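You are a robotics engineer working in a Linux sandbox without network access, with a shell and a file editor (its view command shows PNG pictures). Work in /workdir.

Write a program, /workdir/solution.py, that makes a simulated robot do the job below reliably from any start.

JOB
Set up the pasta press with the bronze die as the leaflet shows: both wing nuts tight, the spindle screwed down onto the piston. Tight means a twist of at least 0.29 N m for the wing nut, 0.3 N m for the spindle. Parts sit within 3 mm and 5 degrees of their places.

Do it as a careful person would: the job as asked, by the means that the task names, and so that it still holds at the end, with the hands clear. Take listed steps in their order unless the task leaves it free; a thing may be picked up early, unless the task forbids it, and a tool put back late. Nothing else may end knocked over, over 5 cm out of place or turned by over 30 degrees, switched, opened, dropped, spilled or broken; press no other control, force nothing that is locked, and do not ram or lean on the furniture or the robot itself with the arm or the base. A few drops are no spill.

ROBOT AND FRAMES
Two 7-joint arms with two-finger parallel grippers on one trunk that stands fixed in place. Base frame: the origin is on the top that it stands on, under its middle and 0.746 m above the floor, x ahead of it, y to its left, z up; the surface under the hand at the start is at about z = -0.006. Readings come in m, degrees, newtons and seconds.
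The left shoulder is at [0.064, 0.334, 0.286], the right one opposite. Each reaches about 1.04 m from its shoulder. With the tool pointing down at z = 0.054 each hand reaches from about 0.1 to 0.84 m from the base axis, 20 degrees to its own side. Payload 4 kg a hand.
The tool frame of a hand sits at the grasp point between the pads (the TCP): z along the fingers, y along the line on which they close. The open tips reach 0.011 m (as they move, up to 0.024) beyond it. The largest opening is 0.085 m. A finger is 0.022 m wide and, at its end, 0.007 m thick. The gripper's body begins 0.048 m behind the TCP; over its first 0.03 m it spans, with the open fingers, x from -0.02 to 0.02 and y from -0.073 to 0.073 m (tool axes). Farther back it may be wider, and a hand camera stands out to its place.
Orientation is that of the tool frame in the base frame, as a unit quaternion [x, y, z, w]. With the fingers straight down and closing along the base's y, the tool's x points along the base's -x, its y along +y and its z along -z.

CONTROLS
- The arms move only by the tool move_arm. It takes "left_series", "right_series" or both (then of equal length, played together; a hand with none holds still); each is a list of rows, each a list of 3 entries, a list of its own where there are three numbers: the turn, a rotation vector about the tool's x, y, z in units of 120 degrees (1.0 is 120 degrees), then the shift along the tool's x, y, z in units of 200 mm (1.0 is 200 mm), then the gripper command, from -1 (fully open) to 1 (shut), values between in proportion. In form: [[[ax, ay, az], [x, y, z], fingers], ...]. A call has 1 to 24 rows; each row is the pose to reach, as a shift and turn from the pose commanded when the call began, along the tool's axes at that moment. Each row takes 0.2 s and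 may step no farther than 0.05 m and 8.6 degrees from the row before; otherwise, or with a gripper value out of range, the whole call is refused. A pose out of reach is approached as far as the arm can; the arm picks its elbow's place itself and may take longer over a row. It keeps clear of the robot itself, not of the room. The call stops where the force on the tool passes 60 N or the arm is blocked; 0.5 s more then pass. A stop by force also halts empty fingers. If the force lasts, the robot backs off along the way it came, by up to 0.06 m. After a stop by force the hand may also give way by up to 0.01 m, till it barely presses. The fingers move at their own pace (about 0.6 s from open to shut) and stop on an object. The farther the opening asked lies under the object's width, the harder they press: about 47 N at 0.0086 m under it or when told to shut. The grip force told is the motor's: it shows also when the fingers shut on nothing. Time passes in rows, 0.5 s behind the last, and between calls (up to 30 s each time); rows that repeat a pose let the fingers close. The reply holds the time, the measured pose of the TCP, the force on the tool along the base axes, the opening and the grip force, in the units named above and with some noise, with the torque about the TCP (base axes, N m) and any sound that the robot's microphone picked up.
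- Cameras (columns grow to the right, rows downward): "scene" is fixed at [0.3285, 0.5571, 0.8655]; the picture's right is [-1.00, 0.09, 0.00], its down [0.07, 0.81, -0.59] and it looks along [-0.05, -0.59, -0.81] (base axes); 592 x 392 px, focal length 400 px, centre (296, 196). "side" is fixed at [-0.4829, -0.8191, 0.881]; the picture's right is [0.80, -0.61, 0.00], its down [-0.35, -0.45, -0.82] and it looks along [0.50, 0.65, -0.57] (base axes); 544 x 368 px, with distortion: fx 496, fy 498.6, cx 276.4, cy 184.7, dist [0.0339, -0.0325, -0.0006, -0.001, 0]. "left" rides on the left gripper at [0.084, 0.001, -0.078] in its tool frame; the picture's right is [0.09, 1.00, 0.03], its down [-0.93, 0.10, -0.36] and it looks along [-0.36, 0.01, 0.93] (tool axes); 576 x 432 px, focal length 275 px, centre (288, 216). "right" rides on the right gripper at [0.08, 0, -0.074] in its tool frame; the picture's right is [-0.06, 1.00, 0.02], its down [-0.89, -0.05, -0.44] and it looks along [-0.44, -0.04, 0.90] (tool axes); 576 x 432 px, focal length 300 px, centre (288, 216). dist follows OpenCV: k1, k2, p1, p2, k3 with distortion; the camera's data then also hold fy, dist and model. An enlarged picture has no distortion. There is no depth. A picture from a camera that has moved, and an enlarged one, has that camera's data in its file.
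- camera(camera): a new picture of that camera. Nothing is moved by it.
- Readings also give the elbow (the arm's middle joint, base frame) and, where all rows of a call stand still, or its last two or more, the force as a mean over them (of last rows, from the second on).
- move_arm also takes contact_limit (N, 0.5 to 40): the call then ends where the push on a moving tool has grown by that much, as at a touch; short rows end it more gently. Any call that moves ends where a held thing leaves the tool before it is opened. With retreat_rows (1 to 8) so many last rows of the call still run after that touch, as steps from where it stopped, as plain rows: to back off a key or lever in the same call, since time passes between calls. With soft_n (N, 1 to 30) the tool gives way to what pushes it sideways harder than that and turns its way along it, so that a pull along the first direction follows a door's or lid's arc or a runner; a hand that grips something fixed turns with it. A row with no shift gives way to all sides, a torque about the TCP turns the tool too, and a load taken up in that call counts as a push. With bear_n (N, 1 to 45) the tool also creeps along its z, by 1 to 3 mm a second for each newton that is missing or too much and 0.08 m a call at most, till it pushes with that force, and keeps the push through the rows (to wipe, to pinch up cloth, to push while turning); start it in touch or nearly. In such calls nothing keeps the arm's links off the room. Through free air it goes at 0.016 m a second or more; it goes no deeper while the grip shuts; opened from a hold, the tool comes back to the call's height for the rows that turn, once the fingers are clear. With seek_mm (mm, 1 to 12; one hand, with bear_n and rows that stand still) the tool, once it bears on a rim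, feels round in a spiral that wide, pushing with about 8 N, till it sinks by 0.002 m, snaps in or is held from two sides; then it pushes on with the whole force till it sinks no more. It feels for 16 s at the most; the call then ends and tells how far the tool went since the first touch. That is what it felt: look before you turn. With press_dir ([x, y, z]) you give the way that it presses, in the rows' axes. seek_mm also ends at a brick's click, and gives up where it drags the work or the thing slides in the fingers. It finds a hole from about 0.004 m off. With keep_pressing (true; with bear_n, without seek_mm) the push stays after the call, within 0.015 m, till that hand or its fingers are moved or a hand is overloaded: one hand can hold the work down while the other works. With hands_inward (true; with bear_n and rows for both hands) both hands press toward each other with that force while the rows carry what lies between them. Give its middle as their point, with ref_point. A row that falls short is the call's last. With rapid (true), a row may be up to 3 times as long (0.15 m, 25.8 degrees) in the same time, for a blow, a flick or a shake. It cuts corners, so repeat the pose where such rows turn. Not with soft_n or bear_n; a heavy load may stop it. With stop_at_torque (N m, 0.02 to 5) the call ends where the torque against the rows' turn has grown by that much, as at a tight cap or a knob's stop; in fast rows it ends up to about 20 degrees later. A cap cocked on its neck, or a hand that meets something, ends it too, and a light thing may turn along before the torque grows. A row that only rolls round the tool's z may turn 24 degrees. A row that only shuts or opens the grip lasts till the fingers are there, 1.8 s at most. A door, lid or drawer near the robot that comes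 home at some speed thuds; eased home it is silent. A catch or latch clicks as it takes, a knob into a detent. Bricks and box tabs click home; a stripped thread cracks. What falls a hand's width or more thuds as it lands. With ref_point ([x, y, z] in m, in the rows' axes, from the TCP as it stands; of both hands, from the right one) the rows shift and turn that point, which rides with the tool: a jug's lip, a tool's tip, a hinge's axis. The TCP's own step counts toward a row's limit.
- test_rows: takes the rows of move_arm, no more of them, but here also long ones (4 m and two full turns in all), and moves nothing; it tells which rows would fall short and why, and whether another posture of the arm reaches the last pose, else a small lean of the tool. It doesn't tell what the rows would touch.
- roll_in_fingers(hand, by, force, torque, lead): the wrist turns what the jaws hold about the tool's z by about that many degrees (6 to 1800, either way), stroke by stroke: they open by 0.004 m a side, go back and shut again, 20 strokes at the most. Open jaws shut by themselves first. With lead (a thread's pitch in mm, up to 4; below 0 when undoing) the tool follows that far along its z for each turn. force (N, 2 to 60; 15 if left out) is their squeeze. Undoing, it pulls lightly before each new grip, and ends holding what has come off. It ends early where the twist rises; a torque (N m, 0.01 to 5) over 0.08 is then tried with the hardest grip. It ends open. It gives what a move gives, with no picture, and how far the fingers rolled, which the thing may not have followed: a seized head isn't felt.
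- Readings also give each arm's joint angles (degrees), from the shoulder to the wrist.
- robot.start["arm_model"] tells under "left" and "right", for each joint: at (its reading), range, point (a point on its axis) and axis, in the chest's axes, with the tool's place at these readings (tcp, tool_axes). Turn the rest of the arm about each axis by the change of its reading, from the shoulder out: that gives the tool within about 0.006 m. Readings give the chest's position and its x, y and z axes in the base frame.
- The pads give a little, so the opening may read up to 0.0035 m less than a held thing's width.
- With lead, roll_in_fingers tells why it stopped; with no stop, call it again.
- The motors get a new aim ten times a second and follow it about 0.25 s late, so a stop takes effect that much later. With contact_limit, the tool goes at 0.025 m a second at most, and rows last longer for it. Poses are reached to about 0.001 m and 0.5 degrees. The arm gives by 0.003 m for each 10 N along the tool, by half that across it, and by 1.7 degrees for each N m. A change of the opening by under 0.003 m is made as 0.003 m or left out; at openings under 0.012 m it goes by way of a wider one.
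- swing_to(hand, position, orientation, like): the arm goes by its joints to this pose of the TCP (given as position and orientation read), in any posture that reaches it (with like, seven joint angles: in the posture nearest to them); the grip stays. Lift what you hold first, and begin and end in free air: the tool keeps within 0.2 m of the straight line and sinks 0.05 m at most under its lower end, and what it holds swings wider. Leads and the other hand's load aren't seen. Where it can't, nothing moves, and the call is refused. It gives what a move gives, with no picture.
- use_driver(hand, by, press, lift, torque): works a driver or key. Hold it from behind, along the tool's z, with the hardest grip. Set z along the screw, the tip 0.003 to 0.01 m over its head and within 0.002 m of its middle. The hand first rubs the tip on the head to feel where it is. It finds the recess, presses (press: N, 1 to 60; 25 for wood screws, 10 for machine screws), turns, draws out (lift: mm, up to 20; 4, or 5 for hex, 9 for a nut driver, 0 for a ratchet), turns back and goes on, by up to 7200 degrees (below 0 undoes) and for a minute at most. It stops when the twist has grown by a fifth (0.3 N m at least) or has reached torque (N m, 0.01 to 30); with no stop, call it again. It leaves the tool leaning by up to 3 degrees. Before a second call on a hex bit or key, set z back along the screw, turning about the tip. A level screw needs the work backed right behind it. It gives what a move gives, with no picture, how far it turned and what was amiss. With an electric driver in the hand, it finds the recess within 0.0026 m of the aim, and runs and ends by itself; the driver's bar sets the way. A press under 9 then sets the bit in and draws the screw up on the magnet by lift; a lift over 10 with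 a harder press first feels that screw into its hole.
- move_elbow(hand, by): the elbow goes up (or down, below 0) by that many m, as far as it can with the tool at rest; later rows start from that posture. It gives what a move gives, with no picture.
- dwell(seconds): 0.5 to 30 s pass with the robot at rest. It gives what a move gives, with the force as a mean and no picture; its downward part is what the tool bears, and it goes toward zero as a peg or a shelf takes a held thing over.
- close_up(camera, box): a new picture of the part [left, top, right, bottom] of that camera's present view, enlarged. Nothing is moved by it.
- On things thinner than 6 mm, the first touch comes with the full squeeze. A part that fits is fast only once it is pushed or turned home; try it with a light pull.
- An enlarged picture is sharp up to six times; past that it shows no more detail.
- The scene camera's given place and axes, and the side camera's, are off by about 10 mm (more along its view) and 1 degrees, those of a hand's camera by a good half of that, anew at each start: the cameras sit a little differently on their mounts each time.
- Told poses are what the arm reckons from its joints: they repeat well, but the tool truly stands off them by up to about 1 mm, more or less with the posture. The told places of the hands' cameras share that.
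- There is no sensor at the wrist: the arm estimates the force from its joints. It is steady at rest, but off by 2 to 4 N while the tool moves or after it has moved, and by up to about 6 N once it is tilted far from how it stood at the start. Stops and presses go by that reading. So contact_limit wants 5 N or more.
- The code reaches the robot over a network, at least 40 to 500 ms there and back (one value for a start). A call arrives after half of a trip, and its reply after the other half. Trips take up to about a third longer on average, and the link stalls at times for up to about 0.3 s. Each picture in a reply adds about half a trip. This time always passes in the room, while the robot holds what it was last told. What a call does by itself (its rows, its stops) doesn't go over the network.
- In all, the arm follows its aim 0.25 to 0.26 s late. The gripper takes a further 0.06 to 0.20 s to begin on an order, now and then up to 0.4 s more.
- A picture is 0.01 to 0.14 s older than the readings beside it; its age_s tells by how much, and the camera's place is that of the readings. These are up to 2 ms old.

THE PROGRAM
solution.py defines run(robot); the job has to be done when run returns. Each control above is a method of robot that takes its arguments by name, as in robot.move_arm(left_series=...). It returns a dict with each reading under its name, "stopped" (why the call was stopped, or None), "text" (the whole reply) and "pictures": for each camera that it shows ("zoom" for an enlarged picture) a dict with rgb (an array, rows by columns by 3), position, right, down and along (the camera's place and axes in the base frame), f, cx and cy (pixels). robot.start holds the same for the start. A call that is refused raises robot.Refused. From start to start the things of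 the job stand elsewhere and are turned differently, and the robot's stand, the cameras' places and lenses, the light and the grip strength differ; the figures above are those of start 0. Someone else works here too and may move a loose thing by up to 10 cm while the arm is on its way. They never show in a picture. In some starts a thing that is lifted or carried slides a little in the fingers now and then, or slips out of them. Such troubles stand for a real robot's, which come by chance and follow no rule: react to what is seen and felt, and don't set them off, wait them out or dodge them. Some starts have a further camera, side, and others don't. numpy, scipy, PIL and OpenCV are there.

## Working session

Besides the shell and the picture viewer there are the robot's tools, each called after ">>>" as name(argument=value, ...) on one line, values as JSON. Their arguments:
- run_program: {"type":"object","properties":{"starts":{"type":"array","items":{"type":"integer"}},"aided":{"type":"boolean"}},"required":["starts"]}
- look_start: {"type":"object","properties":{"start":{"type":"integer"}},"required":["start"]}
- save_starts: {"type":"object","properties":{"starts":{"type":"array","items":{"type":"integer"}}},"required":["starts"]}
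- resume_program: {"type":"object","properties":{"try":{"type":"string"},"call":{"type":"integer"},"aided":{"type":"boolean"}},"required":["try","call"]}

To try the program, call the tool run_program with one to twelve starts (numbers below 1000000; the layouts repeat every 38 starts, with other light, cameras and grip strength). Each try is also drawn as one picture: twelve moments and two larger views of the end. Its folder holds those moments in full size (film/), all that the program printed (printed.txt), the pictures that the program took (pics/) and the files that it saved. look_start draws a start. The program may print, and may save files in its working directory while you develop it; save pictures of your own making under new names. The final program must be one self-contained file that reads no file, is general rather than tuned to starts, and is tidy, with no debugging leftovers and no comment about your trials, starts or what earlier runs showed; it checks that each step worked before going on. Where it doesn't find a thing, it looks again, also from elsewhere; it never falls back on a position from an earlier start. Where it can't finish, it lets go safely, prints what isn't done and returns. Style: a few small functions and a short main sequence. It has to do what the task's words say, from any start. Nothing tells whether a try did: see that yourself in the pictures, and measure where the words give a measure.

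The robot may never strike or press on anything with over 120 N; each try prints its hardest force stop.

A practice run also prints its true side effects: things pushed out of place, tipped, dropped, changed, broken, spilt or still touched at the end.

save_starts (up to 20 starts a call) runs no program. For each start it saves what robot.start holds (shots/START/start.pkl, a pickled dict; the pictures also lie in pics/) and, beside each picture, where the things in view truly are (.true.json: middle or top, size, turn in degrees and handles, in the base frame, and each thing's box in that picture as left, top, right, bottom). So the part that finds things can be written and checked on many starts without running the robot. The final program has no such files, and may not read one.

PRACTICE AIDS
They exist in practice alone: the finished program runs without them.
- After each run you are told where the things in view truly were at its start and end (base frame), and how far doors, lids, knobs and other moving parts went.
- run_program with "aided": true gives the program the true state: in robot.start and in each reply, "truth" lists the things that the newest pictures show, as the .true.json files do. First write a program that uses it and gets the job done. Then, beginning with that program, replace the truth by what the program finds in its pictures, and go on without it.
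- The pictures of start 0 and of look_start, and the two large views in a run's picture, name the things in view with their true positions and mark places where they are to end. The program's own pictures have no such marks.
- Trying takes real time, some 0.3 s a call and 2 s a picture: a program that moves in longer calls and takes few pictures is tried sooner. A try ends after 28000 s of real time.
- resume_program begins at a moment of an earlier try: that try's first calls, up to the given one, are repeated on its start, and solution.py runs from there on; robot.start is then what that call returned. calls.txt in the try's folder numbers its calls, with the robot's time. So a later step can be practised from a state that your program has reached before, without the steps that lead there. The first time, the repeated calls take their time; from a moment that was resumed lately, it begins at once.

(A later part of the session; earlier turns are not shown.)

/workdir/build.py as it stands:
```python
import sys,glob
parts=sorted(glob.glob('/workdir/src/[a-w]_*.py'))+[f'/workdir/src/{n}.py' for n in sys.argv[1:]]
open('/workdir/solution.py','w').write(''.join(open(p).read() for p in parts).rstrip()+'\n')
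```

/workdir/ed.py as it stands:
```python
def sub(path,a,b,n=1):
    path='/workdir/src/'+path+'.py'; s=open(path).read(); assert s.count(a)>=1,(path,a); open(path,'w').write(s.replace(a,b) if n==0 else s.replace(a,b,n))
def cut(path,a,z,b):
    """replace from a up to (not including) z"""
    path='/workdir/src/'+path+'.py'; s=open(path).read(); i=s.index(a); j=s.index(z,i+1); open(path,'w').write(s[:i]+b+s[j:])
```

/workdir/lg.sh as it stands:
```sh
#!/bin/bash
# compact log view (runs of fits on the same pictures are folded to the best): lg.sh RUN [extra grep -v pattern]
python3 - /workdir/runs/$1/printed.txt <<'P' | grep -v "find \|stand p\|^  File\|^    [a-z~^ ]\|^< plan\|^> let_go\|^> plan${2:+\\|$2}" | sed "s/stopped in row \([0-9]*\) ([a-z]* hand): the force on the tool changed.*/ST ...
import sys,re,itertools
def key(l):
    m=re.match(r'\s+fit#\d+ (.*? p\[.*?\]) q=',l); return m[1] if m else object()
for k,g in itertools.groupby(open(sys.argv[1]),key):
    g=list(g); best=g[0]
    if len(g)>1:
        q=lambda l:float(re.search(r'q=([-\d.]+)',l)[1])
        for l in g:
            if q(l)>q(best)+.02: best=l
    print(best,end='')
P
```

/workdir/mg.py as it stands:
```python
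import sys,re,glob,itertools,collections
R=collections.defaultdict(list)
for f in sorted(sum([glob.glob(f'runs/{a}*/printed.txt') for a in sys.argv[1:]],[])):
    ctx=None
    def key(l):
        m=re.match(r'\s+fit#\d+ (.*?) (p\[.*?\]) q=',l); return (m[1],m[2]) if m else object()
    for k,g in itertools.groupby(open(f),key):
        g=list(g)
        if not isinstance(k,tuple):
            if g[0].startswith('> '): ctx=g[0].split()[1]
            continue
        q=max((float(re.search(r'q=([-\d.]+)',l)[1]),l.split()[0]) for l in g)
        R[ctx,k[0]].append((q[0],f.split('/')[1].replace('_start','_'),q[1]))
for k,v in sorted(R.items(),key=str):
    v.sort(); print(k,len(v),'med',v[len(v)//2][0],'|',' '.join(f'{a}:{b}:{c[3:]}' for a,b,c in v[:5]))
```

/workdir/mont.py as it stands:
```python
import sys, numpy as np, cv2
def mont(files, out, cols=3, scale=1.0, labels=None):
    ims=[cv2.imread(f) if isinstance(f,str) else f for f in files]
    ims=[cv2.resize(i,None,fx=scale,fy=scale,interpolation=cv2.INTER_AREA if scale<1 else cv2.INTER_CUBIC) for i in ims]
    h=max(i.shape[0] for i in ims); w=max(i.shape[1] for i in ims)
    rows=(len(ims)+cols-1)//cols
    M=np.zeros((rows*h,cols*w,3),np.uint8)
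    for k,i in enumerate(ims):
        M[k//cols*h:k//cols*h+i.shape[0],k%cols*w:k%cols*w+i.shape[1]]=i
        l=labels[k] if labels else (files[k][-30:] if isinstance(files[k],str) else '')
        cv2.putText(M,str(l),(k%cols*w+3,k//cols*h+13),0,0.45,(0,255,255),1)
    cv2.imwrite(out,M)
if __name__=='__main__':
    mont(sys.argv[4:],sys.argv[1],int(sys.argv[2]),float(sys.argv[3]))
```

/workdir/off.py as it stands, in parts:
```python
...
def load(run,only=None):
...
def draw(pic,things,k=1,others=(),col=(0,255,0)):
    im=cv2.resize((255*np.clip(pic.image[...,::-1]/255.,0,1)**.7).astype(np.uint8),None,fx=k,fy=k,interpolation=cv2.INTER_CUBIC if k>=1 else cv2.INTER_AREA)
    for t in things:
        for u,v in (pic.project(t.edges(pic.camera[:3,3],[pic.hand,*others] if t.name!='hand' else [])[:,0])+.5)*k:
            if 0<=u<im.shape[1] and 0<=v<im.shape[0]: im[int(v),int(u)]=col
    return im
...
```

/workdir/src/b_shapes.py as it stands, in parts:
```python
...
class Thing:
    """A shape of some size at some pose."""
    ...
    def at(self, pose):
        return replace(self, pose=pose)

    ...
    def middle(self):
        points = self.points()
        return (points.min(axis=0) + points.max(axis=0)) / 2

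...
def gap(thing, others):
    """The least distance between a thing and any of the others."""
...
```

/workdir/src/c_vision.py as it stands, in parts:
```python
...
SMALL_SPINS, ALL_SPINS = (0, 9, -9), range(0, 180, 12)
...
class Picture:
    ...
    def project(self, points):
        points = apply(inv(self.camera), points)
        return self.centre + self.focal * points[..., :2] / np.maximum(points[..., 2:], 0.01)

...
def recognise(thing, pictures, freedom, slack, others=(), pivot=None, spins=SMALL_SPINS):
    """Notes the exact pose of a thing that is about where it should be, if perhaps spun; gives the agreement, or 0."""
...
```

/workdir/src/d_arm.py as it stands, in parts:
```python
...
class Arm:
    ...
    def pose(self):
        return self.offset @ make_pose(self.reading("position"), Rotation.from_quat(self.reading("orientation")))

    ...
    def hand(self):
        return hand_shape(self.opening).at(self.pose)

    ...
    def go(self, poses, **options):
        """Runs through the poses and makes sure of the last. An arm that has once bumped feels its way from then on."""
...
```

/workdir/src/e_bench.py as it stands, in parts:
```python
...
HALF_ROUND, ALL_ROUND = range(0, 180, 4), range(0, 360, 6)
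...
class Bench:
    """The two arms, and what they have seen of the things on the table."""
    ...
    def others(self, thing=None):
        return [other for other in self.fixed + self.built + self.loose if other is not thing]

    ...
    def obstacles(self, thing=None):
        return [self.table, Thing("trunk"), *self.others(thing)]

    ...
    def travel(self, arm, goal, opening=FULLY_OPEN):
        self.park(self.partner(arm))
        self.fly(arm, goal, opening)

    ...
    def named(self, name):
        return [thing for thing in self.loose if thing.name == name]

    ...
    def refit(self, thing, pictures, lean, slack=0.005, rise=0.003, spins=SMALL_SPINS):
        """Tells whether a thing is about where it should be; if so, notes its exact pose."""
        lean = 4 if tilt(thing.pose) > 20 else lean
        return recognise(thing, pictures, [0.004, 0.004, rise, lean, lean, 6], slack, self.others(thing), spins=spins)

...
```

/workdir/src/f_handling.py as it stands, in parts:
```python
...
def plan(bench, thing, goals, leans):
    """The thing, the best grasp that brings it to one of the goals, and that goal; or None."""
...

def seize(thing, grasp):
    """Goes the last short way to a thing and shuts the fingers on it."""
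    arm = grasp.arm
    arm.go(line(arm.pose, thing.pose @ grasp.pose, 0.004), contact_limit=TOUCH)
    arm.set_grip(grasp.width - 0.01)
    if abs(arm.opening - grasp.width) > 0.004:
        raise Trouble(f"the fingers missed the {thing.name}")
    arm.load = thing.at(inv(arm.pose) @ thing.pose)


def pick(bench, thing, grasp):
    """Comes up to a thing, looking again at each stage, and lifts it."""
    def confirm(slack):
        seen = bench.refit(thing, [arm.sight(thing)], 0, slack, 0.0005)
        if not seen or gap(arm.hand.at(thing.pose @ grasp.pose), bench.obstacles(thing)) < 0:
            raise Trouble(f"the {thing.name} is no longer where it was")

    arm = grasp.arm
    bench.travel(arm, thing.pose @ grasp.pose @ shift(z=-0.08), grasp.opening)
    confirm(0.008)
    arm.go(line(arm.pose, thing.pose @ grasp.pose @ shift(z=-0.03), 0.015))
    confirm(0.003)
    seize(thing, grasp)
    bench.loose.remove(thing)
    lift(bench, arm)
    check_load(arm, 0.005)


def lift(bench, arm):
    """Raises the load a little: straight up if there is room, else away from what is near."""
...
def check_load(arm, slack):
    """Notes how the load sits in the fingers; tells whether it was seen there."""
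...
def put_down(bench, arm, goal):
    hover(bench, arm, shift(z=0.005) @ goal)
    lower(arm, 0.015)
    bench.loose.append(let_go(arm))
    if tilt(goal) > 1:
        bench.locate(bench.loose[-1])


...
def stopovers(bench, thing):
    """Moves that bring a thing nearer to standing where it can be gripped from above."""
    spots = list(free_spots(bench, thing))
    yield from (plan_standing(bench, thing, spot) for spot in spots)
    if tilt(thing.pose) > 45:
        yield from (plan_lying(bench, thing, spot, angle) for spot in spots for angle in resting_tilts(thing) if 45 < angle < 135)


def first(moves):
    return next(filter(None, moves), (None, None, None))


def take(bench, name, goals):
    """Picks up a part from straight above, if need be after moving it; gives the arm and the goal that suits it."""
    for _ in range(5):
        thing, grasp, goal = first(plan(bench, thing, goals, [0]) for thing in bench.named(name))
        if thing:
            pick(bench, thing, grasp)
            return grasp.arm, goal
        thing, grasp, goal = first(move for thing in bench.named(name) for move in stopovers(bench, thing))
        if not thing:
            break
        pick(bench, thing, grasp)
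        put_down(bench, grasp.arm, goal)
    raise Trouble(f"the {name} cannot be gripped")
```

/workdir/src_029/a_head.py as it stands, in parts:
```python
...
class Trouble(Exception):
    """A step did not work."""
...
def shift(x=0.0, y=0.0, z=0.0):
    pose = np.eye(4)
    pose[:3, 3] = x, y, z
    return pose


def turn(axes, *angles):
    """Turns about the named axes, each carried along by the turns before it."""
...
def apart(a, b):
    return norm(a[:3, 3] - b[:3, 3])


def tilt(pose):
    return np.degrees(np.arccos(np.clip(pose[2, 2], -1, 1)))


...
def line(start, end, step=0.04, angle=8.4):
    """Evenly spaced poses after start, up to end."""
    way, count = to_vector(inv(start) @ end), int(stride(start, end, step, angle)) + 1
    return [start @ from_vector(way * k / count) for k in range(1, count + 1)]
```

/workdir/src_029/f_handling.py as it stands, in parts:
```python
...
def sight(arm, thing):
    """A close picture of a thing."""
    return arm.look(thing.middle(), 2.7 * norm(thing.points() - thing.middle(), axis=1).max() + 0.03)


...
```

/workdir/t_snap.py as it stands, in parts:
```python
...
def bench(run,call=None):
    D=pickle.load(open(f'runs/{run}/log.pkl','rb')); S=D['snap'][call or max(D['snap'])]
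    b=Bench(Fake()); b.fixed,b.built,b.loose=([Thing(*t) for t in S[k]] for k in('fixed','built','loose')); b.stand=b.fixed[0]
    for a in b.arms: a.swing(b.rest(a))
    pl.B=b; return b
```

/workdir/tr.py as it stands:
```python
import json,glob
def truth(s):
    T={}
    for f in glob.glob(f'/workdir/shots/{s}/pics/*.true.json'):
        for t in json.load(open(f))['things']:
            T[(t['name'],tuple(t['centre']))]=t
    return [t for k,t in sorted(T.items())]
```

```bash
cd /workdir && for d in runs/059_* runs/053_* runs/043_*; do r=$(basename $d); ./lg.sh $r | grep -E "fit#.* spindle .* t(8[0-9]|9[0-9])\.|spindle is no longer" | awk -v r=$r 'BEGIN{printf "%s: ", r} /Trouble/{printf "TROUBLE ";next} {match($0,/q=[-0-9.]+/); q=substr($0,RSTART+2,RLENGTH-2); match($0,/ t[0-9.]+\]/); t=substr($0,RSTART+2,RLENGTH-3); n=($0 ~ /p\[[0-9]+,/)?"*":""; printf "%s%s/%s ", n,q,t} END{print ""}' | cut -c1-260; done; cat t_find.py; sed -n 1,60p off.py
```

```text
059_start39: 
059_start41: 0.71/83.1 TROUBLE *0.59/86.2 0.76/85.7 0.75/85.6 0.77/85.3 *0.59/89.1 0.72/86.7 0.71/85.7 0.75/85.9 0.69/88.6 0.71/86.3 *0.65/86.3 0.85/86.1 0.85/86.1 0.84/86.2 
059_start42: 
059_start52: 0.80/85.2 TROUBLE *0.63/85.5 0.74/86.0 0.71/87.1 0.68/89.1 0.63/81.5 0.65/88.0 0.67/83.6 0.67/88.4 *0.66/85.6 0.82/85.8 0.81/85.5 *0.67/86.3 0.84/86.0 0.83/86.0 0.79/86.0 
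059_start54: 0.83/86.0 TROUBLE *0.62/82.1 0.78/84.7 0.82/86.0 0.77/85.9 
059_start55: 0.73/85.4 0.84/86.0 0.83/85.9 0.88/85.6 0.86/85.5 *0.62/85.9 0.89/85.9 0.89/86.0 0.87/86.1 
059_start56: 0.75/84.5 0.70/84.9 0.68/86.3 0.57/85.2 0.71/86.6 *0.63/85.7 0.86/86.0 0.85/86.1 0.85/86.2 
059_start57: 0.72/86.6 0.69/85.7 0.72/86.1 0.64/85.3 0.68/86.5 *0.66/86.3 0.86/86.1 0.88/86.1 0.89/86.2 
053_start38: 0.82/85.7 0.83/86.0 0.87/84.1 
053_start40: 0.84/85.9 0.84/86.0 0.82/86.2 
053_start42: 
053_start44: 
053_start46: 0.83/86.1 0.81/86.3 0.80/86.3 
053_start47: 0.76/86.0 0.78/85.4 0.85/86.2 TROUBLE *0.61/90.4 0.82/86.2 0.81/85.4 0.84/84.3 0.84/85.7 0.81/85.3 *0.65/81.6 0.84/84.1 TROUBLE *0.68/86.1 0.84/85.7 0.85/85.7 0.84/85.8 
053_start51: 0.81/86.2 0.80/86.1 0.88/86.4 
053_start52: 
043_start43: 0.84/86.0 0.83/85.3 0.87/86.0 
043_start45: 0.76/83.5 0.78/85.5 0.85/86.3 0.83/85.5 0.81/85.2 *0.64/86.8 0.82/85.1 0.77/84.9 0.81/86.3 
043_start46: 
043_start47: 
043_start48: 0.85/86.1 TROUBLE *0.59/81.6 0.85/86.1 TROUBLE *0.58/86.5 0.83/85.8 0.84/85.8 0.79/86.2 
043_start49: 0.81/83.7 0.79/84.1 0.80/84.9 0.79/85.8 0.85/86.0 *0.63/85.9 0.88/85.5 0.87/85.9 0.89/86.2 
043_start50: 0.79/85.2 TROUBLE *0.63/86.9 0.74/90.4 0.79/86.3 0.81/85.9 
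043_start53: 0.77/86.3 0.80/85.6 0.86/85.8 0.82/87.0 0.82/85.5 *0.64/85.8 0.78/85.7 0.82/85.8 0.83/85.9 
"""re-run find_in on all close views of a run: python3 t_find.py RUN..."""
from off import *
import multiprocessing as mp
def one(run):
    arms,P=load(run); S=load.D['snap']; s=S[max(S)]; out=[]
    b=Bench.__new__(Bench); b.fixed,b.built,b.loose=([Thing(*t) for t in s[k]] for k in('fixed','built','loose')); b.stand=b.fixed[0]
    done=set()
    for f in load.fits:
        key=tuple(f['pics']),len(f['others'])
        if len(f['pics'])!=2 or key in done or f['freedom'][2]!=0.001: continue
        done.add(key); pics=[P[k] for k in f['pics']]
        thing=Thing(*f['thing']); oth=[Thing(*o) for o in f['others']]
        b.fixed,b.built,b.loose=oth[:2],[],oth[2:]+[thing]
        c=pics[0].camera; mid=c[:3,3]+c[:3,2]*(b.stand.pose[2,3]+.02-c[2,3])/c[2,2]; mid[2]-=.02
        reach=.35*576/pics[0].focal/2.7
        near=Map(pics,mid,(reach,reach),reach/110)
        for a in arms.values(): a.sight=lambda t:pics[-1]
        t=time.time(); r=b.find_in(near,thing)
        out.append(f"{run} {f['pics']} {thing.name} {r} {(thing.middle()*1e3).round()} {V(thing.pose)} roll {np.degrees(np.arcsin(thing.pose[2,0])):.0f} q{np.mean([Outline(thing,p,oth).agreement() for p in pics]):.2f} {time.time()-t:.1f}s")
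    return '\n'.join(out)
if __name__=='__main__':
    print('\n'.join(mp.Pool(2,maxtasksperchild=1).map(one,sys.argv[1:],1)))
"""offline helpers: load a run's log.pkl as Pictures"""
import glob, pickle, types, time, sys
exec(''.join(open(p).read() for p in sorted(glob.glob('/workdir/src/[a-w]_*.py'))))
from tr import truth
from mont import mont
np.set_printoptions(suppress=True,precision=4,linewidth=200)
def V(p):
    v=to_vector(p); yaw=np.degrees(np.arctan2(p[1,0],p[0,0])); return f"[{v[0]*1e3:.1f} {v[1]*1e3:.1f} {v[2]*1e3:.1f} yaw {yaw:.1f} tilt {tilt(p):.1f}]"
def load(run,only=None):
    global D
    D=pickle.load(open(f'/workdir/runs/{run}/log.pkl','rb'))
    robot=types.SimpleNamespace(start=D['start'])
    arms={s:Arm(robot,s) for s in('left','right')}; P=[]
    for i,d in enumerate(D['pics']):
        if only is not None and i not in only: P.append(None); continue
        a=arms[d['side']]; a.reply=d['reply']; d['rgb']=cv2.imdecode(d['jpg'],1); a.camera_error=d['err']
        P.append(Picture(d,a))
    load.fits=D.get('fits'); load.robot=robot; load.D=D
    return arms,P
def draw(pic,things,k=1,others=(),col=(0,255,0)):
    im=cv2.resize((255*np.clip(pic.image[...,::-1]/255.,0,1)**.7).astype(np.uint8),None,fx=k,fy=k,interpolation=cv2.INTER_CUBIC if k>=1 else cv2.INTER_AREA)
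    for t in things:
        for u,v in (pic.project(t.edges(pic.camera[:3,3],[pic.hand,*others] if t.name!='hand' else [])[:,0])+.5)*k:
            if 0<=u<im.shape[1] and 0<=v<im.shape[0]: im[int(v),int(u)]=col
    return im
def show(run,ks,cols=3,k=.8):
    arms,P=load(run); ims=[]; L=[]
    for i in ks:
        f=load.fits[i]; ims.append(draw(P[f['pics'][-1]],[Thing(*f['out'])],k,[Thing(*o) for o in f['others']])); L.append(f"#{i} {f['q']:.2f}")
    mont(ims,'v/a.png',cols,1,L)
if __name__=='__main__':
    show(sys.argv[1],[int(x) for x in sys.argv[2:]],*((2,1.2) if len(sys.argv)<5 else (3,.8) if len(sys.argv)<12 else (4,.6)))
```

```bash
cd /workdir && export OMP_NUM_THREADS=1; cat > /tmp/z.py <<'E'
import sys; sys.path.insert(0,'/workdir')
from off import *
ims=[];L=[]
for run,ks in [('059_start41',[513,521,626,716]),('059_start56',[514,522])]:
    load(run,[]); F=load.fits; arms,P=load(run,[p for k in ks for p in F[k]['pics']])
    for k in ks:
        f=F[k]; t=Thing(*f['out'])
        for n in f['pics']:
            p=P[n]; c=p.project(t.middle()); r=int(min(215,0.07*p.focal/apart(t.pose,p.camera))); K=200/r
            im=draw(p,[t],K); im=cv2.getRectSubPix(im,(400,400),tuple(map(float,c*K))); ims.append(im); L.append(f"{run[-2:]} #{k} {f['q']:.2f}")
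mont(ims,'v/a.png',4,1,L)
E
python3 /tmp/z.py; grep -A12 "^> recover c714" runs/059_start41/printed.txt | grep find
```

```text
   find spindle 0.37 [161.8 75.8 -6.7 yaw 172.0 tilt 0.0] 0.1s
   find spindle 0.00 [351.3 70.6 -1.1 yaw -127.7 tilt 83.1] 0.1s
   find spindle 0.48 [348.1 68.6 0.2 yaw -132.0 tilt 85.5] 0.2s
   find spindle 0.00 [351.3 70.6 -1.1 yaw -127.7 tilt 83.1] 0.2s
   find spindle 0.25 [293.1 119.0 77.7 yaw 48.0 tilt 180.0] 0.1s
   find spindle 0.00 [351.3 70.6 -1.1 yaw -127.7 tilt 83.1] 0.0s
   find spindle 0.17 [294.7 119.0 77.7 yaw 108.0 tilt 180.0] 0.0s
   find spindle 0.00 [351.3 70.6 -1.1 yaw -127.7 tilt 83.1] 0.0s
   find spindle 0.20 [294.7 119.0 77.7 yaw 144.0 tilt 180.0] 0.0s
   find spindle 0.00 [351.3 70.6 -1.1 yaw -127.7 tilt 83.1] 0.0s
   find spindle 0.24 [294.7 119.0 77.7 yaw -132.0 tilt 180.0] 0.0s
   find spindle 0.00 [351.3 70.6 -1.1 yaw -127.7 tilt 83.1] 0.0s
```

View /workdir/v/a.png

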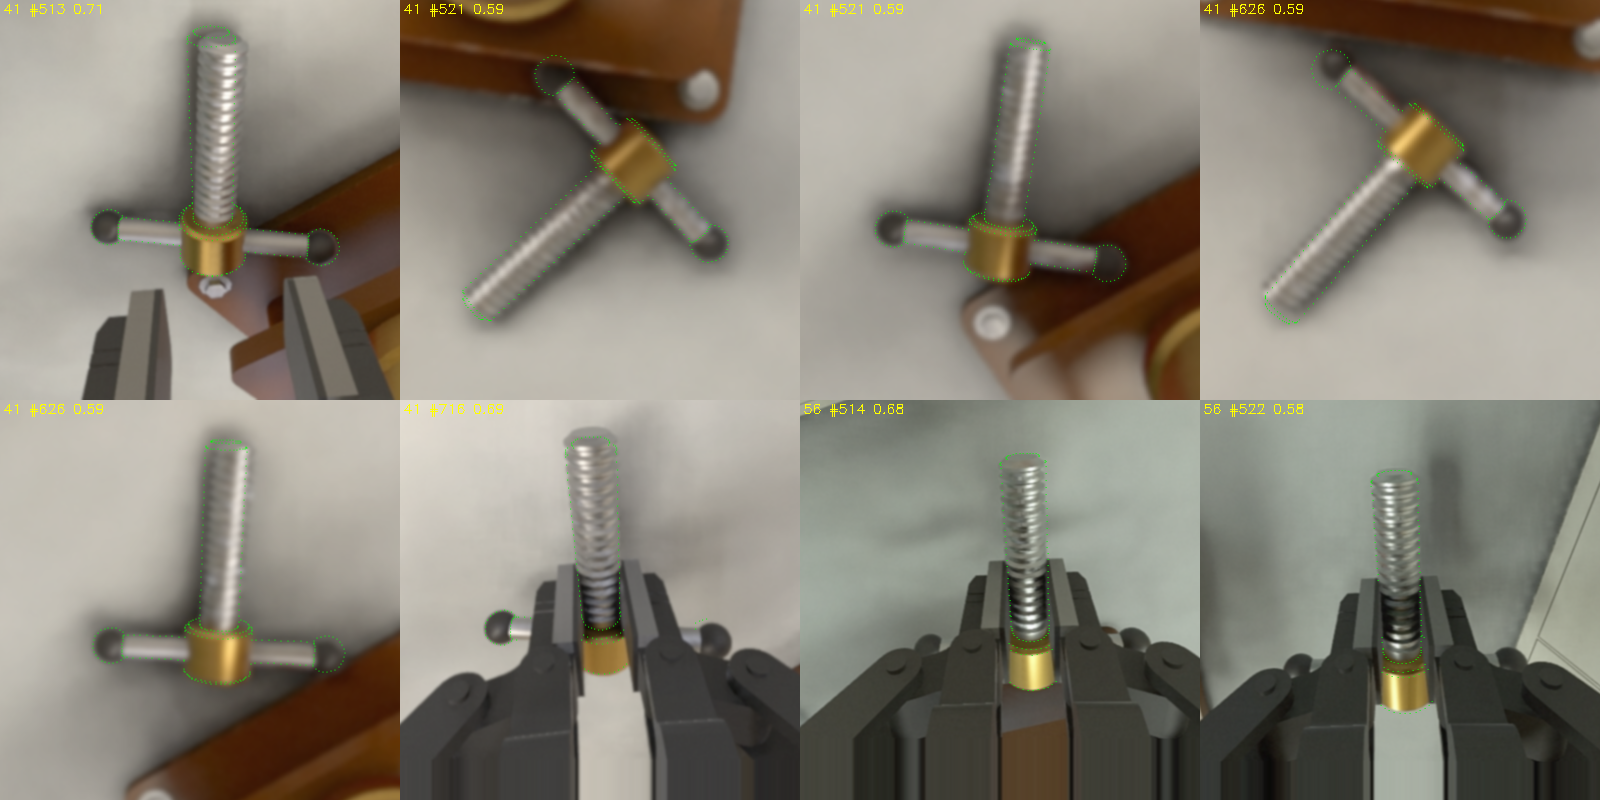

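```bash
cd /workdir && export OMP_NUM_THREADS=1; python3 - <<'E'
from ed import sub
sub('e_bench','''        lean = 4 if tilt(thing.pose) > 20 else lean
        return recognise(thing, pictures, [0.004, 0.004, rise, lean, lean, 6], slack, self.others(thing), spins=spins)
''','''        pivot, freedom = shift(*thing.middle()), [0.004, 0.004, rise, lean, lean, 6]
        if is_lying(thing):
            heading = np.degrees(np.arctan2(thing.pose[0, 2], -thing.pose[1, 2]))
            pivot, freedom = pivot @ turn("zx", heading, 90), [0.004, rise, 0.004, lean + 0.7, 6, 4]
        return recognise(thing, pictures, freedom, slack, pivot, self.others(thing), spins)
''')
sub('e_bench','''def resting_tilts(thing):''','''def is_lying(thing):
    return 45 < tilt(thing.pose) < 135


def resting_tilts(thing):''')
sub('f_handling','if 45 < tilt(thing.pose) < 135 else 0','if is_lying(thing) else 0')
sub('f_handling','slack, pivot=pivot)','slack, pivot)')
sub('c_vision','def recognise(thing, pictures, freedom, slack, others=(), pivot=None, spins=SMALL_SPINS):','def recognise(thing, pictures, freedom, slack, pivot, others=(), spins=SMALL_SPINS):')
sub('c_vision','''    pivot = shift(*thing.middle()) if pivot is None else pivot
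''','')
E
cat > t_lying.py <<'E'
"""re-run refit on all logged fits of lying things"""
from off import *
import multiprocessing as mp
def one(run):
    load(run,[]); F=load.fits; out=[]; groups=[]
    for k,g in itertools.groupby(enumerate(F),lambda kf:(tuple(kf[1]['pics']),kf[1]['thing'][0],None if kf[1]['pivot'] is None else kf[1]['pivot'].tobytes())):
        g=list(g); f=g[0][1]
        if f['pivot'] is None or not np.allclose(f['pivot'][:3,:3],np.eye(3)) or not 45<tilt(f['thing'][1])<135: continue
        best=g[0][1]
        for _,h in g:
            if h['q']>best['q']+.02: best=h
        if best['q']>.47: groups.append((g[0][0],f,best))
    groups=groups[:14]
    arms,P=load(run,{p for _,f,_ in groups for p in f['pics']})
    for k,f,best in groups:
        b=Bench.__new__(Bench); t=Thing(*f['thing']); b.fixed,b.built,b.loose=[Thing(*o) for o in f['others']],[],[t]
        q=b.refit(t,[P[n] for n in f['pics']],0,f['slack'],f['freedom'][2] if f['freedom'][1]==.004 else f['freedom'][1]); o=Thing(*best['out'])
        r=lambda t:np.degrees(np.arctan2(*t.pose[2,:2])); h=lambda t:np.degrees(np.arctan2(t.pose[0,2],-t.pose[1,2]))
        out.append(f"{run[:3]}_{run[9:]} #{k} {t.name[:4]} n{len(f['pics'])} q {best['q']:.2f}>{q:.2f} t {tilt(o.pose):.1f}>{tilt(t.pose):.1f} h {h(o):.1f}>{h(t):.1f} r {r(o):.0f}>{r(t):.0f} d{((t.middle()-o.middle())*1e3).round(1)}")
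    return '\n'.join(out)
if __name__=='__main__':
    print('\n'.join(filter(None,mp.Pool(2,maxtasksperchild=1).map(one,sys.argv[1:],1))))
E
python3 t_lying.py 059_start41 059_start52 059_start54 059_start56 053_start47 043_start48 043_start49 043_start50 053_start44 043_start45 | tr -s ' '
```

```text
059_41 #512 spin n1 q 0.71>0.77 t 83.1>85.9 h -129.1>-131.6 r 12>8 d[-3. -1.3 -0.7]
059_41 #521 spin n2 q 0.59>0.63 t 86.2>86.0 h -131.8>-129.9 r 8>13 d[1.9 1.4 0.4]
059_41 #599 spin n1 q 0.76>0.75 t 85.7>85.9 h -131.5>-131.5 r 9>9 d[ 0.1 -0.1 0. ]
059_41 #608 spin n1 q 0.75>0.75 t 85.6>85.6 h -131.5>-131.5 r 8>8 d[ 0. -0. 0.]
059_41 #626 spin n2 q 0.59>0.59 t 89.1>86.2 h -124.6>-125.2 r 7>8 d[-0.4 -0.2 0.5]
059_41 #689 spin n1 q 0.72>0.73 t 86.7>88.5 h -125.3>-127.3 r 5>2 d[-1.9 -1.4 -0.7]
059_41 #698 spin n1 q 0.71>0.71 t 85.7>86.1 h -126.9>-127.1 r 2>2 d[ 0. -0.2 0.1]
059_41 #734 spin n2 q 0.65>0.64 t 86.3>86.0 h 45.2>45.3 r 9>9 d[ 0. -0. 0.2]
059_41 #779 spin n1 q 0.85>0.85 t 86.1>86.1 h 45.2>45.2 r 9>9 d[-0. 0. -0.]
059_41 #788 spin n1 q 0.85>0.85 t 86.1>86.1 h 45.1>45.1 r 9>9 d[-0. 0. -0.]
059_52 #561 spin n1 q 0.80>0.80 t 85.2>85.0 h -166.1>-166.0 r 8>8 d[-0.1 -0.4 0.2]
059_52 #570 spin n2 q 0.63>0.64 t 85.5>85.4 h -167.2>-167.2 r 8>8 d[-0. 0. -0.1]
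059_52 #615 spin n1 q 0.74>0.73 t 86.0>85.7 h -166.9>-166.9 r 9>9 d[-0. 0. -0.]
059_52 #624 spin n1 q 0.71>0.69 t 87.1>85.9 h -166.7>-166.7 r 9>9 d[ 0.2 -0.5 0.7]
059_52 #678 spin n2 q 0.66>0.65 t 85.6>85.6 h -134.0>-134.0 r 9>9 d[-0.1 -0.4 0.3]
059_52 #723 spin n1 q 0.82>0.82 t 85.8>85.7 h -133.6>-133.6 r 9>9 d[-0.1 -0.4 0.3]
059_52 #732 spin n1 q 0.81>0.81 t 85.5>85.5 h -133.6>-133.6 r 9>9 d[-0.1 -0.4 0.3]
059_52 #741 spin n2 q 0.67>0.67 t 86.3>85.9 h -127.5>-127.6 r 1>1 d[-0.1 -0.4 0.4]
059_52 #786 spin n1 q 0.84>0.84 t 86.0>86.0 h -127.3>-127.3 r 1>1 d[-0. -0.4 0.3]
059_52 #795 spin n1 q 0.83>0.83 t 86.0>86.0 h -127.4>-127.4 r 1>1 d[-0.1 -0.4 0.3]
059_54 #549 spin n1 q 0.83>0.84 t 86.0>85.9 h -133.7>-133.7 r -9>-9 d[ 0.2 0.2 -0.1]
059_54 #558 spin n2 q 0.62>0.61 t 82.1>85.3 h -132.2>-132.0 r -8>-6 d[ 0.5 -0.2 1.3]
059_54 #603 spin n1 q 0.78>0.74 t 84.7>82.7 h -133.5>-133.3 r -9>-9 d[-0.1 0.2 -1. ]
059_54 #612 spin n1 q 0.82>0.81 t 86.0>85.7 h -134.0>-134.0 r -9>-9 d[-0.1 -0. 0. ]
059_56 #489 spin n1 q 0.75>0.75 t 84.5>85.2 h -113.5>-113.6 r 0>0 d[ 0.1 0.6 -0.1]
059_56 #498 spin n1 q 0.70>0.69 t 84.9>84.9 h -113.5>-113.6 r 0>-0 d[-0. 0.6 -0.5]
059_56 #534 spin n2 q 0.63>0.63 t 85.7>85.5 h 0.2>0.3 r -9>-9 d[ 0. -0. 0.1]
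059_56 #597 spin n1 q 0.86>0.86 t 86.0>86.1 h 0.0>0.0 r -9>-9 d[-0. 0.5 -0.5]
059_56 #606 spin n1 q 0.85>0.85 t 86.1>86.2 h 0.1>0.1 r -9>-9 d[-0. 0.6 -0.6]
053_47 #84 wing n2 q 0.73>0.71 t 89.2>90.0 h -96.3>-94.9 r -9>-1 d[ 0.8 -0.6 0.1]
053_47 #546 spin n1 q 0.76>0.75 t 86.0>85.9 h -134.5>-134.4 r -0>-1 d[0. 0. 0.]
053_47 #555 spin n1 q 0.78>0.78 t 85.4>85.6 h -134.2>-134.3 r -1>-1 d[-0. -0. 0.]
053_47 #594 spin n2 q 0.61>0.60 t 90.4>86.4 h 79.7>81.6 r -8>-9 d[-0.3 -0.6 1. ]
053_47 #639 spin n1 q 0.82>0.76 t 86.2>89.2 h 81.8>81.5 r -9>-9 d[-0.3 -0.1 -0.8]
053_47 #648 spin n1 q 0.81>0.80 t 85.4>86.3 h 82.0>81.8 r -9>-9 d[-0.1 -0. -0. ]
053_47 #684 spin n2 q 0.65>0.68 t 81.6>86.3 h 86.8>89.8 r -1>-8 d[-1.1 -0.8 -1.1]
053_47 #729 spin n1 q 0.84>0.82 t 84.1>82.6 h 89.3>89.2 r -8>-8 d[ 0.4 -0. -0.6]
053_47 #738 spin n2 q 0.68>0.68 t 86.1>85.8 h 89.8>89.9 r -8>-8 d[ 0.7 -0.3 -0.3]
053_47 #765 spin n1 q 0.84>0.84 t 85.7>85.7 h 89.7>89.7 r -9>-9 d[-0. -0. -0.]
053_47 #774 spin n1 q 0.85>0.85 t 85.7>85.7 h 89.7>89.7 r -9>-9 d[-0. 0. -0.]
043_48 #9 wing n2 q 0.48>0.00 t 84.6>90.0 h -99.5>-96.0 r 1>0 d[0.6 0.1 0.8]
043_48 #126 wing n2 q 0.47>0.00 t 90.2>90.0 h -96.2>-96.0 r -0>0 d[-2. 0.2 -0.2]
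043_48 #269 barr n2 q 0.66>0.68 t 91.8>91.7 h -39.5>-39.4 r 3>-0 d[-0. -0.1 -0.1]
043_48 #368 barr n1 q 0.88>0.88 t 92.0>92.0 h -39.3>-39.3 r 3>3 d[-0. -0. -0.]
043_48 #377 barr n1 q 0.90>0.90 t 92.2>92.1 h -39.3>-39.3 r 3>3 d[-0. 0. -0.]
043_48 #788 spin n1 q 0.85>0.84 t 86.1>86.0 h 55.0>55.0 r 9>9 d[-0.1 -0.1 -0.1]
043_48 #797 spin n2 q 0.59>0.59 t 81.6>85.4 h 52.7>52.4 r 10>2 d[ 0.4 0.9 -0. ]
043_48 #878 spin n1 q 0.85>0.85 t 86.1>86.2 h 54.9>54.9 r 9>9 d[-0.1 -0.1 -0.1]
043_48 #887 spin n2 q 0.58>0.58 t 86.5>85.1 h 55.1>52.0 r 8>1 d[ 2.8 2.5 -0.6]
043_48 #968 spin n1 q 0.83>0.83 t 85.8>86.1 h 54.7>54.9 r 9>9 d[-0.3 -0.3 -0.1]
043_48 #977 spin n1 q 0.84>0.84 t 85.8>85.8 h 54.5>54.5 r 9>9 d[-0.2 -0.1 -0.1]
043_49 #32 barr n2 q 0.66>0.66 t 91.5>91.7 h -11.1>-11.2 r -3>-0 d[0. 0.1 0.2]
043_49 #115 barr n1 q 0.88>0.88 t 92.1>92.0 h -11.0>-11.0 r -3>-3 d[-0. -0. 0.]
043_49 #124 barr n1 q 0.91>0.90 t 92.1>92.1 h -11.0>-10.9 r -4>-3 d[-0. -0. 0.]
043_49 #147 barr n2 q 0.71>0.71 t 92.0>92.0 h 115.6>115.6 r 1>0 d[-0. 0. -0.]
043_49 #174 barr n2 q 0.71>0.72 t 92.0>92.0 h 115.7>115.6 r -2>0 d[ 0. 0. -0.]
043_49 #219 barr n2 q 0.53>0.00 t 94.5>92.0 h -65.4>-66.0 r -2>0 d[ 0.9 -4.3 -0.3]
043_49 #237 barr n1 q 0.89>0.89 t 92.0>92.0 h 115.7>115.7 r 1>1 d[-0.5 -0.4 -0.1]
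043_49 #246 barr n1 q 0.88>0.88 t 92.0>92.0 h 115.7>115.7 r 2>1 d[-0.5 -0.5 -0. ]
043_49 #318 barr n2 q 0.55>0.00 t 92.1>92.0 h 45.6>48.0 r 5>0 d[-0.9 1.1 0.5]
043_49 #327 barr n1 q 0.80>0.81 t 91.9>92.0 h 45.5>45.5 r 1>0 d[-0. 0. -0.]
043_49 #374 barr n1 q 0.89>0.89 t 92.1>92.1 h 45.4>45.4 r 1>1 d[-0.5 -0.5 -0. ]
043_49 #383 barr n1 q 0.90>0.90 t 92.2>92.2 h 45.4>45.4 r 0>1 d[-0.5 -0.5 -0. ]
043_49 #785 spin n1 q 0.81>0.81 t 83.7>85.5 h -38.8>-39.0 r -9>-8 d[0.2 0.1 1. ]
043_49 #794 spin n1 q 0.79>0.79 t 84.1>84.0 h -38.8>-38.7 r -9>-9 d[-0. -0. -0.]
043_50 #33 wing n2 q 0.50>0.00 t 84.4>90.0 h -72.7>-72.0 r 7>0 d[-3.8 0.6 0.7]
043_50 #96 wing n2 q 0.50>0.00 t 84.4>90.0 h -72.7>-72.0 r 7>0 d[-3.8 0.6 0.7]
043_50 #600 spin n1 q 0.79>0.79 t 85.2>85.2 h -165.3>-165.2 r 8>8 d[ 0. -0.1 0.5]
043_50 #609 spin n2 q 0.63>0.63 t 86.9>86.0 h -164.4>-164.4 r 4>4 d[-0.1 0.1 0.5]
043_50 #708 spin n1 q 0.74>0.79 t 90.4>87.5 h -165.5>-165.6 r 9>9 d[-0. 0.4 0.9]
043_50 #717 spin n1 q 0.79>0.73 t 86.3>89.5 h -165.8>-165.4 r 9>9 d[-0. -0.2 0.6]
053_44 #209 yoke n2 q 0.77>0.77 t 90.1>90.1 h 113.6>113.5 r 0>0 d[-0. -0.5 -0.2]
053_44 #236 yoke n2 q 0.77>0.77 t 90.0>90.1 h 113.6>113.5 r 0>0 d[-0. -0.6 -0.2]
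053_44 #278 yoke n1 q 0.61>0.00 t 88.9>90.0 h 86.2>84.0 r 10>0 d[0.8 3.1 0.1]
053_44 #305 yoke n1 q 0.86>0.86 t 89.8>89.9 h 113.7>113.7 r 0>0 d[0. 0. 0.]
053_44 #314 yoke n1 q 0.85>0.85 t 90.0>89.9 h 113.7>113.8 r 0>0 d[-0. -0. -0.]
053_44 #350 yoke n2 q 0.72>0.72 t 90.5>90.4 h 45.3>45.3 r -0>-0 d[ 0. -0. -0.1]
053_44 #359 yoke n2 q 0.66>0.00 t 97.6>112.0 h 45.2>48.0 r 1>0 d[-1.7 -0.4 -0.2]
053_44 #392 yoke n1 q 0.87>0.87 t 90.1>90.2 h 45.2>45.2 r -0>-0 d[ 0. -0. 0.]
053_44 #401 yoke n1 q 0.84>0.84 t 90.4>90.3 h 45.2>45.2 r 0>0 d[-0. 0. -0.]
053_44 #546 wing n2 q 0.49>0.00 t 87.2>90.0 h -59.8>-60.0 r -3>0 d[-1.9 -1.6 0.5]
053_44 #597 wing n1 q 0.48>0.00 t 81.5>90.0 h -93.7>-90.0 r 10>0 d[3.6 0.9 0.9]
053_44 #606 wing n2 q 0.57>0.00 t 98.6>90.0 h -91.0>-90.0 r -1>0 d[-7.8 1.1 -1.4]
053_44 #651 wing n2 q 0.51>0.00 t 97.5>90.0 h 85.2>90.0 r -9>0 d[-1.5 1.1 -0.7]
053_44 #669 wing n2 q 0.49>0.00 t 83.2>90.0 h -51.7>-60.0 r 9>0 d[-0.9 -0.5 0.8]
043_45 #102 wing n2 q 0.63>0.64 t 89.5>90.1 h -108.4>-107.8 r -7>-0 d[-0.5 1.2 0. ]
043_45 #191 barr n2 q 0.75>0.82 t 92.1>92.0 h -89.9>-89.9 r 6>0 d[-0.4 -0. -0.8]
043_45 #292 barr n1 q 0.80>0.80 t 91.8>91.9 h -90.1>-90.1 r 5>6 d[-0.4 1.1 0.8]
043_45 #301 barr n1 q 0.82>0.83 t 92.0>92.0 h -90.1>-90.1 r 5>5 d[-0.4 1.1 0.9]
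043_45 #355 barr n2 q 0.55>0.00 t 94.0>92.0 h 45.5>42.0 r 1>0 d[ 0. -0.6 1.1]
043_45 #364 barr n1 q 0.80>0.81 t 91.9>91.9 h 45.6>45.5 r -3>-0 d[-0. -0. -0.]
043_45 #429 barr n1 q 0.90>0.90 t 92.0>92.0 h 45.4>45.4 r -3>-3 d[-0.6 1.1 0.9]
043_45 #438 barr n1 q 0.90>0.90 t 92.1>92.1 h 45.4>45.4 r -3>-3 d[-0.5 1.1 1. ]
043_45 #865 spin n1 q 0.76>0.78 t 83.5>85.3 h 62.0>60.3 r -11>-7 d[-0.3 2.1 0.3]
043_45 #874 spin n1 q 0.78>0.78 t 85.5>84.1 h 60.8>61.0 r -9>-9 d[-0.5 0.9 0. ]
043_45 #910 spin n2 q 0.64>0.63 t 86.8>85.9 h -0.2>-0.2 r 8>8 d[-0. -0.1 0.4]
043_45 #955 spin n1 q 0.82>0.82 t 85.1>86.1 h -1.0>-0.9 r 9>9 d[-0. 0.2 0.1]
043_45 #964 spin n1 q 0.77>0.77 t 84.9>85.0 h -1.0>-1.0 r 9>9 d[0. 0. 0.1]
```

```bash
cd /workdir && export OMP_NUM_THREADS=1; python3 - <<'E'
from ed import sub
sub('e_bench','''            pivot, freedom = pivot @ turn("zx", heading, 90), [0.004, rise, 0.004, lean + 0.7, 6, 4]
''','''            slope = lean + 0.7 if len(pictures) > 1 else 0
            pivot, freedom = pivot @ turn("zx", heading, 90), [0.004, rise, 0.004, slope, 6, 4]
''')
sub('e_bench','85.5: ALL_ROUND','86: ALL_ROUND')
E
sed -i 's/85\.5/86/g; s/107\.5/108/g' pl.py; grep -n "85\.5" src/*.py
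python3 t_lying.py 059_start41 059_start52 059_start54 059_start56 059_start57 053_start47 043_start50 053_start44 043_start45 | tr -s ' ' | grep " n1 " | awk '{split($6,a,">"); d=a[2]-a[1]; n++; s+=d; if (d>0.015||d<-0.015) print} END{print n,s/n}'
```

```text
059_41 #512 spin n1 q 0.71>0.77 t 83.1>86.3 h -129.1>-131.5 r 12>8 d[-2.9 -1.4 -0.6]
059_52 #624 spin n1 q 0.71>0.69 t 87.1>86.0 h -166.7>-166.7 r 9>9 d[ 0.2 -0.5 0.8]
059_54 #603 spin n1 q 0.78>0.73 t 84.7>82.1 h -133.5>-133.2 r -9>-9 d[-0.2 0.4 -1.2]
059_54 #612 spin n1 q 0.82>0.78 t 86.0>84.7 h -134.0>-133.5 r -9>-9 d[ 0.2 0.4 -0.5]
059_57 #797 spin n1 q 0.72>0.74 t 86.6>85.6 h 41.6>42.9 r -13>-11 d[-0.5 -0.9 0.4]
059_57 #806 spin n1 q 0.69>0.67 t 85.7>86.6 h 44.2>43.7 r -9>-10 d[ 0.8 -0. -0.2]
053_47 #546 spin n1 q 0.76>0.74 t 86.0>85.5 h -134.5>-134.3 r -0>-1 d[ 0.1 0.2 -0. ]
053_47 #639 spin n1 q 0.82>0.74 t 86.2>90.4 h 81.8>81.3 r -9>-8 d[-0.4 -0.1 -1.1]
053_47 #729 spin n1 q 0.84>0.81 t 84.1>81.8 h 89.3>89.2 r -8>-8 d[ 0.6 -0. -0.8]
043_50 #708 spin n1 q 0.74>0.81 t 90.4>86.9 h -165.5>-165.7 r 9>9 d[-0.1 0.5 1. ]
043_50 #717 spin n1 q 0.79>0.71 t 86.3>90.4 h -165.8>-165.2 r 9>9 d[-0. -0.2 0.5]
053_44 #278 yoke n1 q 0.61>0.00 t 88.9>90.0 h 86.2>84.0 r 10>0 d[0.8 3.1 0.1]
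053_44 #597 wing n1 q 0.48>0.00 t 81.5>90.0 h -93.7>-90.0 r 10>0 d[3.6 0.9 0.9]
043_45 #292 barr n1 q 0.80>0.78 t 91.8>92.1 h -90.1>-90.2 r 5>6 d[-0.3 1.1 0.7]
50 -0.0256
```

```bash
cd /workdir && export OMP_NUM_THREADS=1; cat ed.py; python3 - <<'E'
from ed import sub,cut
s=open('src/f_handling.py').read()
a=s.index('def pick(bench, thing, grasp):'); z=s.index('    seize(thing, grasp)\n    bench.loose.remove')
s=s[:a]+'''def approach(bench, thing, grasp):
    """Comes up to a thing, looking again at each stage; tells whether there is still room for the grasp."""
    def has_room(slack):
        if not bench.refit(thing, [arm.sight(thing)], 0, slack, 0.0005):
            raise Trouble(f"the {thing.name} is no longer where it was")
        return gap(arm.hand.at(thing.pose @ grasp.pose), bench.obstacles(thing)) > 0

    arm = grasp.arm
    bench.travel(arm, thing.pose @ grasp.pose @ shift(z=-0.08), grasp.opening)
    if not has_room(0.008):
        return False
    arm.go(line(arm.pose, thing.pose @ grasp.pose @ shift(z=-0.03), 0.015))
    return has_room(0.003)


def pick(bench, thing, grasp):
'''+s[z:]
s=s.replace('''    lift(bench, arm)
    check_load(arm, 0.005)''','''    lift(bench, grasp.arm)
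    check_load(grasp.arm, 0.005)''')
a=s.index('def first(moves):')
s=s[:a]+'''def first(moves):
    return next(filter(None, moves), None)


def take(bench, name, goals):
    """Picks up a part from straight above, if need be after moving it; gives the arm and the goal that suits it."""
    for _ in range(8):
        direct = first(plan(bench, thing, goals, [0]) for thing in bench.named(name))
        move = direct or first(move for thing in bench.named(name) for move in stopovers(bench, thing))
        if not move:
            break
        thing, grasp, goal = move
        if approach(bench, thing, grasp):
            pick(bench, thing, grasp)
            if direct:
                return grasp.arm, goal
            put_down(bench, grasp.arm, goal)
    raise Trouble(f"the {name} cannot be gripped")


'''
open('src/f_handling.py','w').write(s)
E
timeout 570 python3 pl.py 0 > /tmp/pl0.txt 2>&1; cut -c1-170 /tmp/pl0.txt
```

```text
def sub(path,a,b,n=1):
    path='/workdir/src/'+path+'.py'; s=open(path).read(); assert s.count(a)>=1,(path,a); open(path,'w').write(s.replace(a,b) if n==0 else s.replace(a,b,n))
def cut(path,a,z,b):
    """replace from a up to (not including) z"""
    path='/workdir/src/'+path+'.py'; s=open(path).read(); i=s.index(a); j=s.index(z,i+1); open(path,'w').write(s[:i]+b+s[j:])
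0/0 13s br:r0 | ba:l0 | pi:l0 | yo:r0w42 | wi:l0 | wi:l0 | sp:r31 ->43,3 l0
0/1 16s br:r0 | ba:l0 | pi:l0 | yo:l0w45 | wi:r5 ->28,27 r0 | wi:r5 ->28,27 r0 | sp:r0
0/2 23s br:r0 | ba:r0 | pi:l0 | yo:r5w44 ->45,0 l0w44 | wi:r0 | wi:r0 | sp:l31 ->24,-23 l0
0/3 42s br:r5 ->42,4 l0 | ba:l0 | pi:l0 | yo:l0w41 | wi:r0 | wi:r0 | sp:l14 ->37,2T86 l31 ->41,6 l0
0/4 15s br:l0 | ba:r0 (fly 22 stand unreach 4) | pi:r0 | yo:l0w44 | wi:r0 | wi:r0 | sp:l0
0/5 13s br:r0 | ba:l0 | pi:l0 | yo:r0w43 | wi:r0 | wi:r0 | sp:r31 ->14,15 r0
0/6 27s br:r0 | ba:l0 | pi:l10 ->41,5 l0 | yo:l0w31 | wi:r0 | wi:r0 | sp:l0
0/7 15s br:r0 | ba:(fly 6 trunk unreach 0) r0 | pi:l0 | yo:l0w41 | wi:l0 | wi:r0 | sp:r31 ->45,0 r0
0/8 27s br:l0 | ba:l0 | pi:r0 | yo:r0w45 | wi:r35 ->37,-19 r0 | wi:l10 ->37,-19 r0 | sp:r31 ->40,2 l0
0/9 18s br:l0 | ba:l0 | pi:r0 | yo:r0w41 | wi:r0 | wi:r0 | sp:l31 ->43,1 l0
0/10 23s br:r0 | ba:l15 ->46,7 l0 | pi:l0 | yo:l0w43 | wi:r0 | wi:r0 | sp:r31 ->46,9 l0
0/11 40s br:r5 ->26,29 r0 | ba:r0 | pi:l0 | yo:l0w44 | wi:r0 | wi:r0 | sp:l1 ->18,-20T86 l31 ->25,-20 l0
0/12 16s br:r0 | ba:r0 | pi:r0 | yo:l0w41 | wi:r0 | wi:r5 ->30,15 r0 | sp:r31 ->30,15 r0
0/13 13s br:r0 (fly 14 stand unreach 2) | ba:r0 | pi:l0 | yo:r0w42 | wi:r0 | wi:r0 | sp:l31 ->47,0 l0
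0/14 13s br:r0 | ba:l0 | pi:r0 | yo:l0w42 | wi:l0 | wi:r0 | sp:(fly 22 wing nut unreach 1) r31 ->42,0 r0
0/15 35s br:r0 | ba:l0 | pi:l0 | yo:l0w43 | wi:r0 | wi:r0 | sp:r6 ->23,32T86 r31 ->28,27 r0
0/16 13s br:r0 | ba:l0 | pi:r0 | yo:r0w42 | wi:r0 | wi:r0 | sp:r31 ->43,1 r0
0/17 18s br:l0 | ba:r0 | pi:l0 | yo:l10w30 ->28,27 r0w44 | wi:r0 | wi:r0 | sp:r31 ->28,27 r0
0/18 43s br:l0 | ba:r0 | pi:r0 | yo:l0w42 | wi:l0 | wi:r0 | sp:r1 ->48,4T86 l31 ->44,0 l0
0/19 40s br:r0 | ba:l15 ->42,-1 r0 | pi:l0 | yo:l0w42 | wi:r0 | wi:r0 | sp:r9 ->21,-10T86 l31 ->21,-16 l0
```

```bash
cd /workdir && python3 build.py dev && python3 -c "
import ast;ast.parse(open('solution.py').read())" && python3 -m pyflakes solution.py 2>/dev/null | head
```

```text
(no output)
```

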